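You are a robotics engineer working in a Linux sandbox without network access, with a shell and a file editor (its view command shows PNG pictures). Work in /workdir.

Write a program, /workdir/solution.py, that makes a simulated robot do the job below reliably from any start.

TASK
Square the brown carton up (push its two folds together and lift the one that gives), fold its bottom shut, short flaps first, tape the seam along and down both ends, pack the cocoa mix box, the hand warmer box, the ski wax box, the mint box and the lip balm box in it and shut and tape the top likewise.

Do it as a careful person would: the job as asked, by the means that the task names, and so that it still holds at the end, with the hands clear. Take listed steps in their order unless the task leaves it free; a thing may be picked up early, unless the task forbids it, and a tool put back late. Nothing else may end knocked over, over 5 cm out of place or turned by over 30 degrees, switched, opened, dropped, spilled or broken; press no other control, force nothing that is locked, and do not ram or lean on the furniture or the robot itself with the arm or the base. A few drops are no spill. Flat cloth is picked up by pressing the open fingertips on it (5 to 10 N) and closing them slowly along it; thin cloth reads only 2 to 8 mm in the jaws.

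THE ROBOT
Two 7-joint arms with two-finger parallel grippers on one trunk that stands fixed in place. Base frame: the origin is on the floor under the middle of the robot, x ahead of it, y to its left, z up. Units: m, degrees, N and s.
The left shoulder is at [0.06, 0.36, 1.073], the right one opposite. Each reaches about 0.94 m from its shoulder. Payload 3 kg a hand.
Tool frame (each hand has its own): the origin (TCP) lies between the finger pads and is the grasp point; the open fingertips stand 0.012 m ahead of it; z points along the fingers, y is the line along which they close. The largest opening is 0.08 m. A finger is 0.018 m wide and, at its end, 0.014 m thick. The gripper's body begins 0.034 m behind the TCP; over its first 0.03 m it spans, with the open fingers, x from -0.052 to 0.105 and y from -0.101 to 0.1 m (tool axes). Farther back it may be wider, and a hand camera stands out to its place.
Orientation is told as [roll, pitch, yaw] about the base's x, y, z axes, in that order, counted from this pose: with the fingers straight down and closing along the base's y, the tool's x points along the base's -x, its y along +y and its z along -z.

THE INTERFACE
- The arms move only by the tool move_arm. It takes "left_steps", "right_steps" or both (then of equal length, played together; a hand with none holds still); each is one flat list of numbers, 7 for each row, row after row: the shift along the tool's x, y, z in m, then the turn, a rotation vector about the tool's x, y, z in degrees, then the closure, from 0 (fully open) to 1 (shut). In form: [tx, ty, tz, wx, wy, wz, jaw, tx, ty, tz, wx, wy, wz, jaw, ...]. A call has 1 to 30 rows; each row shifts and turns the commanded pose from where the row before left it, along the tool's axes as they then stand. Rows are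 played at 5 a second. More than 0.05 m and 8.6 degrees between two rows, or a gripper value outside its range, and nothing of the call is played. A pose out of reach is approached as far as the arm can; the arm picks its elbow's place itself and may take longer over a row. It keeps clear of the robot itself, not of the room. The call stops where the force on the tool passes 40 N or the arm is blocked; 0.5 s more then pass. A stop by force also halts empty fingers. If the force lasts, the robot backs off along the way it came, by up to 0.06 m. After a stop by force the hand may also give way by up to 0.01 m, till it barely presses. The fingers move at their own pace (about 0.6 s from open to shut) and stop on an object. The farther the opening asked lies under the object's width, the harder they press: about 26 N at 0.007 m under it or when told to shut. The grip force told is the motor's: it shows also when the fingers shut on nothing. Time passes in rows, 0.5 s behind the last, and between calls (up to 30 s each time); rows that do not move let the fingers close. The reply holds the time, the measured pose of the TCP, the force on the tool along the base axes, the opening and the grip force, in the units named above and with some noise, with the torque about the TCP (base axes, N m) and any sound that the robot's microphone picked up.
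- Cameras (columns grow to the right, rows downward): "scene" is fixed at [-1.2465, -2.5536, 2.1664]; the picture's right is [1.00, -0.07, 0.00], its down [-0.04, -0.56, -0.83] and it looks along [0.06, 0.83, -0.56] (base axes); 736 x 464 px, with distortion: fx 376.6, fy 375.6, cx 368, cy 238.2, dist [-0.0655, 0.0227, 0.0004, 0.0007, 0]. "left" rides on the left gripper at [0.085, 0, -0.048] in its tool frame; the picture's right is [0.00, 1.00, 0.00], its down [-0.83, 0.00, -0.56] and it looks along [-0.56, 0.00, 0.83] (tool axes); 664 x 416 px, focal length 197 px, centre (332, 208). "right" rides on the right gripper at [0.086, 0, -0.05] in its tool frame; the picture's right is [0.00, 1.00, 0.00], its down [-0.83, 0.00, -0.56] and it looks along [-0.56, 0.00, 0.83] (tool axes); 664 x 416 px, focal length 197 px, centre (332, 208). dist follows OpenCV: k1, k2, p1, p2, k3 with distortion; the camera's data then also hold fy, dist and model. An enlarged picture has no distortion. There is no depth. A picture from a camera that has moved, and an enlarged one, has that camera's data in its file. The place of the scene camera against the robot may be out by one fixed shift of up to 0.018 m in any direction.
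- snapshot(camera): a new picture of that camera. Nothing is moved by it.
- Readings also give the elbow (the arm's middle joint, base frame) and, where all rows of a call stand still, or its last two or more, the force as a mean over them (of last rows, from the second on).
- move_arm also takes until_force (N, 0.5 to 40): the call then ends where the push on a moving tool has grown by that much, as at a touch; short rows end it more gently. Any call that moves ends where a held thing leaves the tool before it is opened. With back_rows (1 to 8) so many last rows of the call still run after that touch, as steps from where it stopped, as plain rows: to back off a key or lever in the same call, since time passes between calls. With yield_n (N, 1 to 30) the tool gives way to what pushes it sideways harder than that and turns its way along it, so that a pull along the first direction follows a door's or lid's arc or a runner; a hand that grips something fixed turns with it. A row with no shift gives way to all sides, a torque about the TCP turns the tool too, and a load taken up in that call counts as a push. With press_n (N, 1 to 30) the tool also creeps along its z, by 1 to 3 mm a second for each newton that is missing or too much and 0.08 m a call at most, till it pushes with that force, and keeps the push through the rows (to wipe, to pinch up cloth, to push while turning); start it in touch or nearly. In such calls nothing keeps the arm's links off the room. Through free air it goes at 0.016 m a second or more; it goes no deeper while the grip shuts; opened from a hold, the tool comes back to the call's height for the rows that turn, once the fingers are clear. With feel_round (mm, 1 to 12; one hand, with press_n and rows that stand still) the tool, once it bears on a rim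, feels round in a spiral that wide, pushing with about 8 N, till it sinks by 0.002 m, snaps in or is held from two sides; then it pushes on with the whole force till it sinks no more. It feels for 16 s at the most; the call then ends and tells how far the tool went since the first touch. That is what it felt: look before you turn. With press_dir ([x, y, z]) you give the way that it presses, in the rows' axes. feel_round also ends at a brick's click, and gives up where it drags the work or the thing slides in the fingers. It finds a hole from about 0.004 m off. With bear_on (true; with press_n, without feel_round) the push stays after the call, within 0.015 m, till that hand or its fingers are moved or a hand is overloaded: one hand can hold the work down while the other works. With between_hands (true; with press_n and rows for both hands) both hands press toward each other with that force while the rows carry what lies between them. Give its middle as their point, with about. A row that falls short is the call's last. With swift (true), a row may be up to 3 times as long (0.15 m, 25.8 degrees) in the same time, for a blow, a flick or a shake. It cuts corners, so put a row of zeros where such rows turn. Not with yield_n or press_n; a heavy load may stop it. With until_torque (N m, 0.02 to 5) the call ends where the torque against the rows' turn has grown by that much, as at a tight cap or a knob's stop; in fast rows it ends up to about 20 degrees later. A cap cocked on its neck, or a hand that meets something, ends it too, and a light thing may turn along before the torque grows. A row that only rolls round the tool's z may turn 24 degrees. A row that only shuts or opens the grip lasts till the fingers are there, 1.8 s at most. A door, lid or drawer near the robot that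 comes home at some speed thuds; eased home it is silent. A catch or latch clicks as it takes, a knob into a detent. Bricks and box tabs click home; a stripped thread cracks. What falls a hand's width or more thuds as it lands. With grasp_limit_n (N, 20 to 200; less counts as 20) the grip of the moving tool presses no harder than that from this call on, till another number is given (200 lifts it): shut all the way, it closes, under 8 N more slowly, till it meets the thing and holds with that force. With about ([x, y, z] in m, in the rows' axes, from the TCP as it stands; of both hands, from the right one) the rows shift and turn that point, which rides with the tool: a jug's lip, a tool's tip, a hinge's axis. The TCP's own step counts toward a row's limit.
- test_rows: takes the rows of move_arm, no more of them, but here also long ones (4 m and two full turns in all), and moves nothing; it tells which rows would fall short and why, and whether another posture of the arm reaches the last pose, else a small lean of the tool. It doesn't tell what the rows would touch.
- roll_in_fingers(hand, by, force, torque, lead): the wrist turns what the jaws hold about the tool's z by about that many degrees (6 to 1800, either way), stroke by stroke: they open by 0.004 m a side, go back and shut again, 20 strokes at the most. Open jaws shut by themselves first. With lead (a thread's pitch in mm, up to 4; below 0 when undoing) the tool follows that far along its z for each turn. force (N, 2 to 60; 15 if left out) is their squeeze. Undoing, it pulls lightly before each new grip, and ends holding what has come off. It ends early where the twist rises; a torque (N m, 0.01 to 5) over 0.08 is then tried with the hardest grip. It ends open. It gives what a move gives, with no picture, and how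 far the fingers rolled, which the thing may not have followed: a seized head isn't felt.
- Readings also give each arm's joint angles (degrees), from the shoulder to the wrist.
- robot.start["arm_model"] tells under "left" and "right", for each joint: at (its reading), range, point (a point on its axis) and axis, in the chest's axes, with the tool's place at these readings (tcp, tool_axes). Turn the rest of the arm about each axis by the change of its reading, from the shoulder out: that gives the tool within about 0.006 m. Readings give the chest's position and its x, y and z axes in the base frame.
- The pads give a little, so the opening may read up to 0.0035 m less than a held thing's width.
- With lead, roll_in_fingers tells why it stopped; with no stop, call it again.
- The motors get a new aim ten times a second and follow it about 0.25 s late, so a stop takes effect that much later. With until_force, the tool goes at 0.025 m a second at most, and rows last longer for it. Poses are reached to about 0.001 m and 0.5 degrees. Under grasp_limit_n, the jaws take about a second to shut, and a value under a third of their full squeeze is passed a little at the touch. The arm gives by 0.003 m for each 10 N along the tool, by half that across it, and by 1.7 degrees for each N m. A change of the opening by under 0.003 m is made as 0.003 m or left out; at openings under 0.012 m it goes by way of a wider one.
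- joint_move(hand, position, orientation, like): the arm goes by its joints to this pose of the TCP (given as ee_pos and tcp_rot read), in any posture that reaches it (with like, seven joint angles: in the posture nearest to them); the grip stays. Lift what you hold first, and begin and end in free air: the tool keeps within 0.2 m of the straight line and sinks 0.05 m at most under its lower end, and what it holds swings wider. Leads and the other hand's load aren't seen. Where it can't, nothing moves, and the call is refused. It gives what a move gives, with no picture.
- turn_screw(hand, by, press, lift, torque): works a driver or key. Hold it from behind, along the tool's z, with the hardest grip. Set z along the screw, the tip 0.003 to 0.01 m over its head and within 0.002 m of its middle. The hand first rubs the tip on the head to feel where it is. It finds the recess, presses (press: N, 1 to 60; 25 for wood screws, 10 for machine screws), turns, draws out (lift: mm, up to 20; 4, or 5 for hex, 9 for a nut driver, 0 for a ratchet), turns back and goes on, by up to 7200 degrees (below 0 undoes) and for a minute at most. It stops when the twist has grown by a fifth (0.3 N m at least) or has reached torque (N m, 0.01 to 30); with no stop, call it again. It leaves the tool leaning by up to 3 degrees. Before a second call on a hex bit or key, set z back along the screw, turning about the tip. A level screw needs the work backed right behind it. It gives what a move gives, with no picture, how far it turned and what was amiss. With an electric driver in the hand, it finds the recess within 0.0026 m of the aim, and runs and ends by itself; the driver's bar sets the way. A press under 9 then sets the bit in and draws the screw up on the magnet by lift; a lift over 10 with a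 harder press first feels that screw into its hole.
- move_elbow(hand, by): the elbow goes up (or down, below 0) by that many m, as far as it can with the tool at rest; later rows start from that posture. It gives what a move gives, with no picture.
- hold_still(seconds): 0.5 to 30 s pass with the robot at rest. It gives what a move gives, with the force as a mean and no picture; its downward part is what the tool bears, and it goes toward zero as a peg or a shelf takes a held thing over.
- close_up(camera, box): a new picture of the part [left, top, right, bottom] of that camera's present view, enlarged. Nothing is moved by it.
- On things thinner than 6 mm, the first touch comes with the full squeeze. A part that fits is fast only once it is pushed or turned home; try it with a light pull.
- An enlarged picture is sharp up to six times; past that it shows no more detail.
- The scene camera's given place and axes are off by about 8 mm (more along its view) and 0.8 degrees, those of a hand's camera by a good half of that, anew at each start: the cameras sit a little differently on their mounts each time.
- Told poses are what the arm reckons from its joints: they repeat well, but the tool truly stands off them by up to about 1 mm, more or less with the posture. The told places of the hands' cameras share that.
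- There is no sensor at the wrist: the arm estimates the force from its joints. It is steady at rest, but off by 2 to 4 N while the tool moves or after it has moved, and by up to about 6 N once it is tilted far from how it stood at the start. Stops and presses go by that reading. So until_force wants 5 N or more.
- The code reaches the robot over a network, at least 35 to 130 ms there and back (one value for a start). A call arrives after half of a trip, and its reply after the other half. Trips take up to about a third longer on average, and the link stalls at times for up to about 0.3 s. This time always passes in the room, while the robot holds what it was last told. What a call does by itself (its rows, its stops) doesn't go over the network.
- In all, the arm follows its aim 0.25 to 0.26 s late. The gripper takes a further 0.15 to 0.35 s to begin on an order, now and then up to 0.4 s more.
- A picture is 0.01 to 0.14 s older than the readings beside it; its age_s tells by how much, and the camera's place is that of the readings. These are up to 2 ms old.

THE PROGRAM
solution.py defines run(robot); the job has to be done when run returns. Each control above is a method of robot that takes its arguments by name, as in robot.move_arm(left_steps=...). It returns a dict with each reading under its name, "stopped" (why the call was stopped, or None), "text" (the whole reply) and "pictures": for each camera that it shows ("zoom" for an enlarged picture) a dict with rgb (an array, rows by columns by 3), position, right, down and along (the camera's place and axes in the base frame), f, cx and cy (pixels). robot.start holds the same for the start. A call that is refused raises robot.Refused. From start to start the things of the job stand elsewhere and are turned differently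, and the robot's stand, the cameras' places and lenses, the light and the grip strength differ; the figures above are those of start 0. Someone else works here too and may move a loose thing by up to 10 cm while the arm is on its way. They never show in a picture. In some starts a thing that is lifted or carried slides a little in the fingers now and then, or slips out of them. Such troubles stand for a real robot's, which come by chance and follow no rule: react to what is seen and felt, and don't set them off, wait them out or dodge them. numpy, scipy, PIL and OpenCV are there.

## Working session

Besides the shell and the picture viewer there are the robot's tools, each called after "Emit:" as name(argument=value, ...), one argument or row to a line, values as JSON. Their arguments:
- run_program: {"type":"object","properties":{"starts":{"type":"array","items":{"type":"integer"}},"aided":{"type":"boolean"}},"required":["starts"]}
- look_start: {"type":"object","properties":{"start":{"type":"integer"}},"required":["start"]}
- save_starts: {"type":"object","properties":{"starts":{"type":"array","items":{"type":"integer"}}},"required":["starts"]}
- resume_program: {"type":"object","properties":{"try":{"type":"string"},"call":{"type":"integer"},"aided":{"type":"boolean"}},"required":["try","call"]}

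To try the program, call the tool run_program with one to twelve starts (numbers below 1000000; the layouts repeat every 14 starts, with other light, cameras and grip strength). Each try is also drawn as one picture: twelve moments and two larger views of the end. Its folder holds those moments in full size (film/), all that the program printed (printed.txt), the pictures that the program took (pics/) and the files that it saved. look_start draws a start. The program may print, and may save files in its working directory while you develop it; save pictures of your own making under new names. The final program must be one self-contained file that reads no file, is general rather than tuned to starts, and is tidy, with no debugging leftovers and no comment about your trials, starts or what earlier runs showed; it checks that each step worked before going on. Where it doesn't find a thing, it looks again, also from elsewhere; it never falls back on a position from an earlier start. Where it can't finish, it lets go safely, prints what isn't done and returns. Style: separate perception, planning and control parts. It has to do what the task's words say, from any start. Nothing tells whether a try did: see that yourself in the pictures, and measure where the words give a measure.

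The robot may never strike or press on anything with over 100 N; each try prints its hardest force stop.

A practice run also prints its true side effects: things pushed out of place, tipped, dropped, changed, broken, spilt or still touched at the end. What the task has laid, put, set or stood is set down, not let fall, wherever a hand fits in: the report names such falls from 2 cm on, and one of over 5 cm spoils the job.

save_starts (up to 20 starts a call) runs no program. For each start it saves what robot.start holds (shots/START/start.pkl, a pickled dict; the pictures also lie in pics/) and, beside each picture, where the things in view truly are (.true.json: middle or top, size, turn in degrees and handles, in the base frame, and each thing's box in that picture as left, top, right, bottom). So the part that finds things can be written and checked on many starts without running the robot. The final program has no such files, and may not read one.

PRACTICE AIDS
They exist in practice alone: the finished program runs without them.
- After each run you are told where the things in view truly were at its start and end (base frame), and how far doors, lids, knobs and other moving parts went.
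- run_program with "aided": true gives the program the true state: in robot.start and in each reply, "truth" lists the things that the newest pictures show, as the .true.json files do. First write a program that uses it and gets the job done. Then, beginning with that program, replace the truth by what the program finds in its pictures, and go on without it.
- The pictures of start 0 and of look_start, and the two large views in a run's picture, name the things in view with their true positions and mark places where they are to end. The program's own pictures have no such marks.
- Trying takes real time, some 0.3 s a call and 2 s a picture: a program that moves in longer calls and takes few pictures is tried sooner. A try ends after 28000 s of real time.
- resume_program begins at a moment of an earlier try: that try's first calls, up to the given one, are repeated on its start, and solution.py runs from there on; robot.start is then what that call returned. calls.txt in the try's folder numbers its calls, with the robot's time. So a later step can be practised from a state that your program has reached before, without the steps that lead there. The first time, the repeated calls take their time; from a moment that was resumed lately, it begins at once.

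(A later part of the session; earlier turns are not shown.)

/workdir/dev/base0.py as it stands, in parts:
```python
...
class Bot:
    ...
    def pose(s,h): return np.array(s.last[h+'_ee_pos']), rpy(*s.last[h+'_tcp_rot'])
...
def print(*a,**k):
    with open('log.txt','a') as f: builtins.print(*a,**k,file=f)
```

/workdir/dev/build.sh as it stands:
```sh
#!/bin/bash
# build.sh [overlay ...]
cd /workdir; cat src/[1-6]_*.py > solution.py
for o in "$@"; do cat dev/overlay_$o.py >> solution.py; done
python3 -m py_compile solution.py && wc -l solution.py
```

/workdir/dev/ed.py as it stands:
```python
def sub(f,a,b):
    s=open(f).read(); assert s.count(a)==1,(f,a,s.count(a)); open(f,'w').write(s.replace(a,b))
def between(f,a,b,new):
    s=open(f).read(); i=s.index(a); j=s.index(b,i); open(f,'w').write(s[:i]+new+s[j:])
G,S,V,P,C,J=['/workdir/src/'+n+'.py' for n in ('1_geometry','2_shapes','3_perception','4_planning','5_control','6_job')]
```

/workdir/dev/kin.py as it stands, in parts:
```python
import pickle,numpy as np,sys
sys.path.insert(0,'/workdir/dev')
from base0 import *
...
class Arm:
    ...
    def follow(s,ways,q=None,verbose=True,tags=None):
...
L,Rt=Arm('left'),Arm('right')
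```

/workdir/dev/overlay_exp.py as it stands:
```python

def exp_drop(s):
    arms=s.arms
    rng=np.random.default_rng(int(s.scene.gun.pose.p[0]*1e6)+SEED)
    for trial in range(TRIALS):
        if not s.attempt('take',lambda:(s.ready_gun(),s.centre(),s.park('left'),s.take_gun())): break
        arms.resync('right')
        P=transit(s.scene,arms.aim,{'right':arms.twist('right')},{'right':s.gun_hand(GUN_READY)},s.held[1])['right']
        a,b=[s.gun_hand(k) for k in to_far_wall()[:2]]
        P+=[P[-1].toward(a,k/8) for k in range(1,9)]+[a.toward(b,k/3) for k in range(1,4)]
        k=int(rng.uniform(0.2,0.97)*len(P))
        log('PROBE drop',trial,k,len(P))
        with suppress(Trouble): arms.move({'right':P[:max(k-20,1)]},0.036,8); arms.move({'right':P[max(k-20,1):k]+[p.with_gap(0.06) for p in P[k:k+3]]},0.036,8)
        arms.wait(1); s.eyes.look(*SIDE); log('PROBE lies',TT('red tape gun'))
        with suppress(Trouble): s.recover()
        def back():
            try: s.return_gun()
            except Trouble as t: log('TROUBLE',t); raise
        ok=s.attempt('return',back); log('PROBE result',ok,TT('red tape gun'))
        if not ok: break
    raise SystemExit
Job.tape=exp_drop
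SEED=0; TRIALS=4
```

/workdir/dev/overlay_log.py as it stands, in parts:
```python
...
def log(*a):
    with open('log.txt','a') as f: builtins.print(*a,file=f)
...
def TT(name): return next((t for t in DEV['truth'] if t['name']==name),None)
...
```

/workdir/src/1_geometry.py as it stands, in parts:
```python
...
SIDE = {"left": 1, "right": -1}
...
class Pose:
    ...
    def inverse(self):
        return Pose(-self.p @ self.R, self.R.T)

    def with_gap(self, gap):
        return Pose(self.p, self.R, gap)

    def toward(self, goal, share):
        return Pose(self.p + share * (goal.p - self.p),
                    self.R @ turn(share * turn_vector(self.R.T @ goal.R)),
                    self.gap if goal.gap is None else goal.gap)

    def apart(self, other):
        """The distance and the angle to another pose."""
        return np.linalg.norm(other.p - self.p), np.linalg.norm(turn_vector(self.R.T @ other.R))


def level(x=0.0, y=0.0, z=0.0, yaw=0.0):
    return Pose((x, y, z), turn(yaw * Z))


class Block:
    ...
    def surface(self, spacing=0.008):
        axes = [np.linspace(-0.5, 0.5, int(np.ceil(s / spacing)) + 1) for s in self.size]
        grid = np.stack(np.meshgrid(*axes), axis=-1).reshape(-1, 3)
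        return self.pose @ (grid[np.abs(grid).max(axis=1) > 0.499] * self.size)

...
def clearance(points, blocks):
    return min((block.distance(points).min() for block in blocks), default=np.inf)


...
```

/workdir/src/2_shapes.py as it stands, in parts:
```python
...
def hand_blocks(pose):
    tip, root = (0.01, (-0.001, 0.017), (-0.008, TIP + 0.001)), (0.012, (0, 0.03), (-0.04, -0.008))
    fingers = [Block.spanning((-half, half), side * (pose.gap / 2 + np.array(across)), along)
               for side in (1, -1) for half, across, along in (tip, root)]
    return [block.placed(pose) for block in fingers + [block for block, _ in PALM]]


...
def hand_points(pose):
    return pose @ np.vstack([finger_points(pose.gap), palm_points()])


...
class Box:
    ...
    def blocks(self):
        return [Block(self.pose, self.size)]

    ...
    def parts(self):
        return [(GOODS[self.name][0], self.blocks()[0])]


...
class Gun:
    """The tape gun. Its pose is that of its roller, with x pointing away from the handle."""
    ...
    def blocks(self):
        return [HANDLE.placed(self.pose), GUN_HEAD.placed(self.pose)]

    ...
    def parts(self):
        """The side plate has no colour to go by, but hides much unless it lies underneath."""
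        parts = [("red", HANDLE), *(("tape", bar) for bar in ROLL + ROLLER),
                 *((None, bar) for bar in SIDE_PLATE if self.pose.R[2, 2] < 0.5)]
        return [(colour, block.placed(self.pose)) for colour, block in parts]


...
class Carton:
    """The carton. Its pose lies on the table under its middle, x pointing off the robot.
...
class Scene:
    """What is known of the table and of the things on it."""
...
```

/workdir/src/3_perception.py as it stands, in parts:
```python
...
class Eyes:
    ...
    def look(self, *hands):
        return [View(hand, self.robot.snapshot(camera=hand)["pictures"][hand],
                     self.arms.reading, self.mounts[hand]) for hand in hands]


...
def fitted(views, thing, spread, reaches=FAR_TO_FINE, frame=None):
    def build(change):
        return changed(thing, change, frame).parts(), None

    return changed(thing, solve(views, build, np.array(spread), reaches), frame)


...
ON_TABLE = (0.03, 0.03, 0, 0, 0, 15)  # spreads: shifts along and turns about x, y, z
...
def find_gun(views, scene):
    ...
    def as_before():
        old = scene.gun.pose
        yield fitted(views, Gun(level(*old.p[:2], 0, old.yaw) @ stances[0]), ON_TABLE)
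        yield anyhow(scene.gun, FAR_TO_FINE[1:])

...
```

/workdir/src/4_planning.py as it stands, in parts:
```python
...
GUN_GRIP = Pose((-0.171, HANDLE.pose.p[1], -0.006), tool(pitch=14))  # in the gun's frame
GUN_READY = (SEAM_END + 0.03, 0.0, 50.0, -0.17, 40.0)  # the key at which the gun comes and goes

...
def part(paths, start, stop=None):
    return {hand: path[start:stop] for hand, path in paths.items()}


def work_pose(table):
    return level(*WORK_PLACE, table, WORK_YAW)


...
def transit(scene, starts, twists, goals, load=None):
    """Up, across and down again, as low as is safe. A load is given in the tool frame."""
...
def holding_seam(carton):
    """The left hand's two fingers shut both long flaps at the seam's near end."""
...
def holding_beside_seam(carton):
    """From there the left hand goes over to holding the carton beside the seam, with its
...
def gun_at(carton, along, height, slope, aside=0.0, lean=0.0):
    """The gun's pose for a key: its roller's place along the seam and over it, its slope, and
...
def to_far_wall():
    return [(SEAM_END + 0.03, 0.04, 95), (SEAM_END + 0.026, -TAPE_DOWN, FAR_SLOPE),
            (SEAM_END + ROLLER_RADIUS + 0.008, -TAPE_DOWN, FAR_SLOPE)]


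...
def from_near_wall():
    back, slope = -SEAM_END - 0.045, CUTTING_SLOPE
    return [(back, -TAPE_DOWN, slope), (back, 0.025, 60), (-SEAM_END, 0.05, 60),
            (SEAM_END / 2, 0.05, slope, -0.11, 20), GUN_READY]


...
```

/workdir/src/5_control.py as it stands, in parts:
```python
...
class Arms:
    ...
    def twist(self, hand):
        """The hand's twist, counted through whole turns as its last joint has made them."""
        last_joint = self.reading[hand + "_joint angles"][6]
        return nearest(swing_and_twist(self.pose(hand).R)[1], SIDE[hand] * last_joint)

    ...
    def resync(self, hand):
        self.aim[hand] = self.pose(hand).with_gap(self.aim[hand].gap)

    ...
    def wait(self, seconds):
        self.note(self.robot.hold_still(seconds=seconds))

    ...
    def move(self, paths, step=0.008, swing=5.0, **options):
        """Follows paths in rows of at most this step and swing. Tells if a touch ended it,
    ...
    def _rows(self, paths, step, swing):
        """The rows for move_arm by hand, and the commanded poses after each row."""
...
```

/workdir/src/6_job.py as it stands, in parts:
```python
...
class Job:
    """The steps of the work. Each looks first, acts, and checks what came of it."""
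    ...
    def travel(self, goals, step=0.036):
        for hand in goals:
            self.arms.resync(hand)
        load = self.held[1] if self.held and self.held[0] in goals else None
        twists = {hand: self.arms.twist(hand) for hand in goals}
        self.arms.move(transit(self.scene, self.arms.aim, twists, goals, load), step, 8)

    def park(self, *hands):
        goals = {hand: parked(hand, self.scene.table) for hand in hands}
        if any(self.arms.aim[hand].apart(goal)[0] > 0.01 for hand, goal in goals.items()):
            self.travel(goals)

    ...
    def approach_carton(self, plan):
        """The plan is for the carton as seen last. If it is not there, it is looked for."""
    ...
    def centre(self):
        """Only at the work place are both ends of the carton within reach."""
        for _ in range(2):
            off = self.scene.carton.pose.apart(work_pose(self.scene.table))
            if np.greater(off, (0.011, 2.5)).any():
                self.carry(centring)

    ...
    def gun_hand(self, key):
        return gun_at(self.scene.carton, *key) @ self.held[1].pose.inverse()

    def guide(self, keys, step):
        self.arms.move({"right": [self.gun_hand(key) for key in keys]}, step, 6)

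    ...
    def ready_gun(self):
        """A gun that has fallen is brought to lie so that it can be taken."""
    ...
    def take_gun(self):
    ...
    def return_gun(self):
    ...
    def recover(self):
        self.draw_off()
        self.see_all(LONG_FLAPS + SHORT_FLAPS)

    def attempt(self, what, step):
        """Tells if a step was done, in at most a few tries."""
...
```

View /workdir/v/a.png

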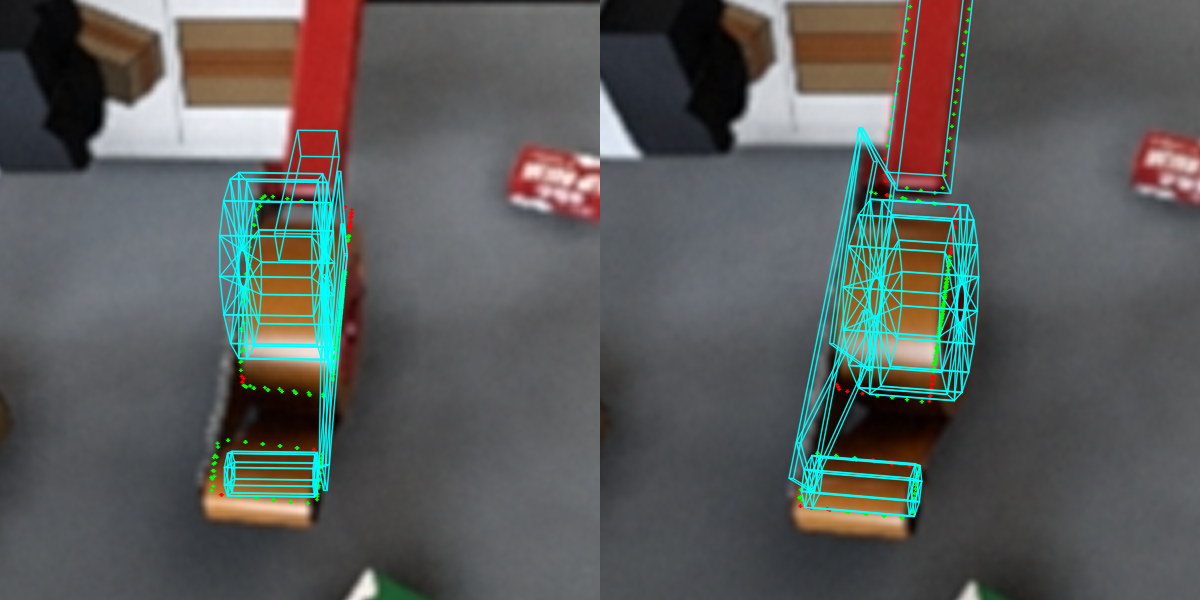

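```bash
cd /workdir; cat > /tmp/e.py <<'EOF'
import sys; sys.path.insert(0,'/workdir/dev')
from ed import *
sub(V,'''        yield fitted(views, Gun(level(*old.p[:2], 0, old.yaw) @ stances[0]), ON_TABLE)
''','''        stance = max(stances, key=lambda stance: stance.R[2] @ old.R[2])
        yield fitted(views, Gun(level(*old.p[:2], 0, old.yaw) @ stance), ON_TABLE)
''')
EOF
python3 /tmp/e.py
cat > dev/t9.py <<'EOF'
from q import *
import kin
for fl in (0,90):
    c=Carton(work_pose(0.74),'standing',0,np.r_[[90.]*4,[fl]*4]); held=Gun(GUN_GRIP.inverse()); home=level(0.89,-0.5,0.769,0)
    sc=Scene(0.74,c,Gun(home))
    H=lambda k: (gun_at(c,*k)@GUN_GRIP).with_gap(0.022)
    left=[b for p in (holding_seam(c)['left'][-1],) for b in hand_blocks(p)]; left2=hand_blocks(holding_beside_seam(c)['left'][4])
    out=transit(sc,{'right':(home@GUN_GRIP+0.05*Z).with_gap(0.022)},{'right':0},{'right':H(GUN_READY)},held)['right']
    def dense(keys): 
        P=[H(k) for k in keys]; return [a.toward(b,s) for a,b in zip(P,P[1:]) for s in (0.25,0.5,0.75,1)]
    for name,P,L in (('out',out[::3],left),('in',dense([GUN_READY,to_far_wall()[0]]),left),('back',dense(from_near_wall()),left2)):
        print(name,'len %.2f'%sum(a.apart(b)[0] for a,b in zip(P,P[1:])))
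        for p in P:
            pts=np.vstack([hand_points(p),*[b.surface(0.01) for _,b in Gun(p@held.pose).parts()]])
            if fl==0: print('  ',(p.p*1000).round(),'carton %.3f left %.3f'%(clearance(pts,c.blocks()),clearance(pts,L)),'com',((p@held.pose@(-0.12,0.045,0))*1000).round())
    r=kin.Rt.follow([(p.p,p.R) for p in out[::4]+dense([GUN_READY,*to_far_wall()[:2]])[1::2]],verbose=False); print([(x[0].round().astype(int).tolist(),round(x[1],3)) for x in r[-5:]])
    r=kin.Rt.follow([(p.p,p.R) for p in dense(from_near_wall())[3::4]+out[::-4]],q=np.array([-31,-11,66,147,138,55,-9.]),verbose=False); print([(x[0].round().astype(int).tolist(),float(round(x[1],3))) for x in r])
EOF
cd dev; python3 t9.py | sed 's/np.float64//g' | cut -c1-400
```

```text
out len 0.35Traceback (most recent call last):
  File "/workdir/dev/t9.py", line 14, in <module>
    pts=np.vstack([hand_points(p),*[b.surface(0.01) for _,b in Gun(p@held.pose).parts()]])
                   ~~~~~~~~~~~^^^
  File "src", line 240, in hand_points
  File "src", line 216, in finger_points
TypeError: unsupported operand type(s) for /: 'NoneType' and 'int'
```

```bash
cd /workdir/dev; sed -i 's/hand_points(p),/hand_points(p.with_gap(0.022)),/' t9.py; python3 t9.py | sed 's/np.float64//g' | cut -c1-400
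```

```text
out len 0.35
   [ 719. -468.  838.] carton 0.201 left 0.260 com [ 770. -455.  844.]
   [ 706. -398.  881.] carton 0.149 left 0.224 com [ 759. -396.  883.]
   [ 693. -328.  950.] carton 0.111 left 0.154 com [ 745. -334.  941.]
   [ 680. -259. 1018.] carton 0.097 left 0.140 com [ 727. -268.  996.]
   [ 671. -213. 1064.] carton 0.058 left 0.139 com [ 713. -220. 1033.]
in len 0.16
   [ 715. -185. 1079.] carton 0.037 left 0.156 com [ 750. -196. 1041.]
   [ 758. -158. 1095.] carton 0.008 left 0.164 com [ 785. -170. 1051.]
   [ 802. -131. 1111.] carton 0.022 left 0.173 com [ 819. -142. 1062.]
   [ 846. -104. 1127.] carton 0.041 left 0.191 com [ 852. -112. 1075.]
back len 0.40
   [ 433.    7. 1046.] carton 0.032 left 0.048 com [ 471.   -9. 1013.]
   [ 439.    5. 1067.] carton 0.032 left 0.051 com [ 476.  -11. 1032.]
   [ 446.    4. 1087.] carton 0.035 left 0.051 com [ 481.  -12. 1051.]
   [ 453.    2. 1108.] carton 0.042 left 0.052 com [ 486.  -13. 1070.]
   [ 464.   -1. 1115.] carton 0.037 left 0.044 com [ 497.  -16. 1077.]
   [ 475.   -4. 1121.] carton 0.035 left 0.037 com [ 508.  -19. 1083.]
   [ 485.   -7. 1127.] carton 0.035 left 0.031 com [ 519.  -22. 1089.]
   [ 496.  -10. 1133.] carton 0.038 left 0.030 com [ 530.  -25. 1095.]
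   [ 524.  -43. 1130.] carton 0.036 left 0.054 com [ 559.  -58. 1094.]
   [ 551.  -76. 1126.] carton 0.034 left 0.062 com [ 589.  -90. 1092.]
   [ 578. -109. 1122.] carton 0.033 left 0.087 com [ 618. -123. 1090.]
   [ 606. -142. 1118.] carton 0.035 left 0.117 com [ 647. -155. 1088.]
   [ 622. -160. 1105.] carton 0.034 left 0.130 com [ 664. -171. 1074.]
   [ 638. -177. 1091.] carton 0.037 left 0.142 com [ 680. -187. 1061.]
   [ 655. -195. 1077.] carton 0.046 left 0.153 com [ 697. -204. 1047.]
   [ 671. -213. 1064.] carton 0.058 left 0.159 com [ 713. -220. 1033.]
[([-11, 20, 13, 101, 51, 77, 24], (0.0)), ([-8, 32, 13, 85, 64, 73, 52], (0.0)), ([-1, 43, 15, 68, 74, 61, 80], (0.0)), ([-1, 50, 14, 63, 73, 62, 84], (0.0)), ([-1, 58, 14, 55, 73, 64, 88], (0.0))]
[([-9, -23, 44, 148, 129, 50, 19], 0.0), ([-3, -17, 34, 141, 121, 47, 20], 0.0), ([-9, 0, 17, 124, 78, 64, 20], 0.0), ([-10, 20, 11, 101, 52, 77, 24], 0.0), ([-9, 20, 10, 101, 52, 77, 24], 0.0), ([-8, 21, 7, 105, 41, 65, 8], 0.0), ([-8, 27, 3, 109, 28, 43, -9], 0.0), ([-6, 35, -4, 111, 11, 21, -18], 0.0)]
out len 0.30
in len 0.16
back len 0.40
[([-12, 25, 14, 104, 51, 71, 19], (0.0)), ([-9, 37, 15, 87, 64, 70, 46], (0.0)), ([-3, 48, 17, 70, 75, 58, 73], (0.0)), ([-2, 55, 16, 63, 74, 60, 78], (0.0)), ([-1, 65, 15, 53, 72, 63, 83], (0.0))]
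[([-15, -12, 50, 149, 135, 52, 3], 0.0), ([-7, -7, 38, 143, 127, 50, 6], 0.0), ([-12, 7, 20, 126, 81, 60, 11], 0.0), ([-11, 25, 13, 104, 52, 71, 19], 0.0), ([-10, 25, 12, 104, 52, 71, 18], 0.0), ([-9, 25, 8, 106, 42, 61, 6], 0.0), ([-8, 28, 3, 109, 28, 42, -10], 0.0), ([-6, 35, -4, 111, 11, 21, -18], 0.0)]
```

```bash
cd /workdir; sed -i 's/^GUN_READY = (SEAM_END + 0.03, 0.0, 50.0, -0.17, 40.0) /GUN_READY = (SEAM_END + 0.035, 0.01, 50, -0.17, 40) /' src/4_planning.py; cat > dev/overlay_exp_gundrop.py <<'EOF'

def exp_drop(s):
    arms,scene=s.arms,s.scene
    rng=np.random.default_rng(int(scene.gun.pose.p[0]*1e6)+SEED)
    for trial,phase in enumerate(PHASES(rng)):
        def get():
            s.ready_gun(); s.centre(); s.park('right')
            if phase in('out','in'): arms.move(s.approach_carton(holding_seam),0.006)
            elif phase=='back': b=holding_beside_seam(scene.carton); s.travel({'left':b['left'][3]+0.05*Z}); arms.move(part(b,3,5),0.008)
            else: s.park('left')
            s.take_gun()
        if not s.attempt('take',get): break
        arms.resync('right'); home=arms.aim['right']
        way=lambda goal: transit(scene,arms.aim,{'right':arms.twist('right')},{'right':goal},s.held[1])['right']
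        try:
            if phase!='out': s.travel({'right':s.gun_hand(GUN_READY)})
            if phase=='back': s.guide(from_near_wall()[:1:-1],0.025)
            P,step={'out':lambda:(way(s.gun_hand(GUN_READY)),0.036),'return':lambda:(way(home),0.036),'in':lambda:([s.gun_hand(k) for k in to_far_wall()[:2]],0.024),'back':lambda:([s.gun_hand(k) for k in from_near_wall()[3:]],0.025)}[phase]()
            P=[a['right'] for a in arms._rows({'right':P},step,8)[1]]; k=int(rng.uniform(0,1)*len(P))
            log('PROBE drop',phase,k,len(P)); k=max(k-2,0)
            arms.move({'right':P[:k]+[p.with_gap(0.07) for p in P[k:k+4]]},0.04,8.3)
        except Trouble as t: log('PROBE stop',t)
        arms.wait(1); s.eyes.look(*SIDE); log('PROBE lies',TT('red tape gun'))
        with suppress(Trouble): s.recover()
        def back():
            try: s.return_gun()
            except Trouble as t: log('TROUBLE',t); raise
        ok=s.attempt('return',back); log('PROBE result',ok,TT('red tape gun'))
        if not ok: break
    raise SystemExit
_st=Job.steps
def _exp_steps(s):
    L=_st(s); i=[w for w,_ in L].index('tip the carton on its end'); return L[:i]+[('exp',lambda:exp_drop(s))]
Job.steps=_exp_steps
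TRIES=3; SEED=0
PHASES=lambda rng: [*rng.permutation(['out','return']),*rng.permutation(['back','in'])]
EOF
dev/build.sh log check; python3 dev/mock.py 8 | tail -1; cp dev/overlay_exp_gundrop.py dev/overlay_exp.py; dev/build.sh log check exp; sed -n '/^def holding_seam/,/^# ---- Taping/p' src/4_planning.py
```

```text
2524 solution.py
2560 solution.py
def holding_seam(carton):
    """The left hand's two fingers shut both long flaps at the seam's near end."""
    top = np.array([-0.075, 0, LONG_HINGE + CARD / 2 + TIP * cos(40) + FINGER_HALF * sin(40)])
    keys = ((0.1, 0.08), (0.045, 0.08), (0.03, 0.07), (0.015, 0.06), (0.005, 0.055),
            (-0.008, 0.055))
    way = [Pose(top + height * Z, tool(pitch=40), gap) for height, gap in keys]
    return placed(carton.middle, {"left": way})


def holding_beside_seam(carton):
    """From there the left hand goes over to holding the carton beside the seam, with its
    fingers far apart so that it cannot turn; then away."""
    start = carton.middle.inverse() @ holding_seam(carton)["left"][-1]
    down = Pose((0, 0.052, start.p[2]), tool(-90, 40), FULL_GAP)
    way = [start + (-0.01, 0, 0.05), start + (0, 0.12, 0.06), down + (-0.04, 0.07, 0.05),
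           down + 0.025 * Z, down, down + (0, 0.03, 0.08)]
    return placed(carton.middle, {"left": way})


# ---- Taping ----
Traceback (most recent call last):
  File "/workdir/dev/mock.py", line 48, in <module>
    for n in ('survey','drag','take_box','topple'): spy(n)
                                                    ~~~^^^
  File "/workdir/dev/mock.py", line 42, in spy
    f=getattr(g['Job'],n)
AttributeError: type object 'Job' has no attribute 'topple'
```

```bash
cd /workdir; sed -i "s/'take_box','topple')/'take_box','push_over')/" dev/mock.py; dev/build.sh log check; python3 dev/mock.py 8 | tail -1; dev/build.sh log check exp
```

```text
2524 solution.py
mock done 8 take:lip take:coc {}
2560 solution.py
```

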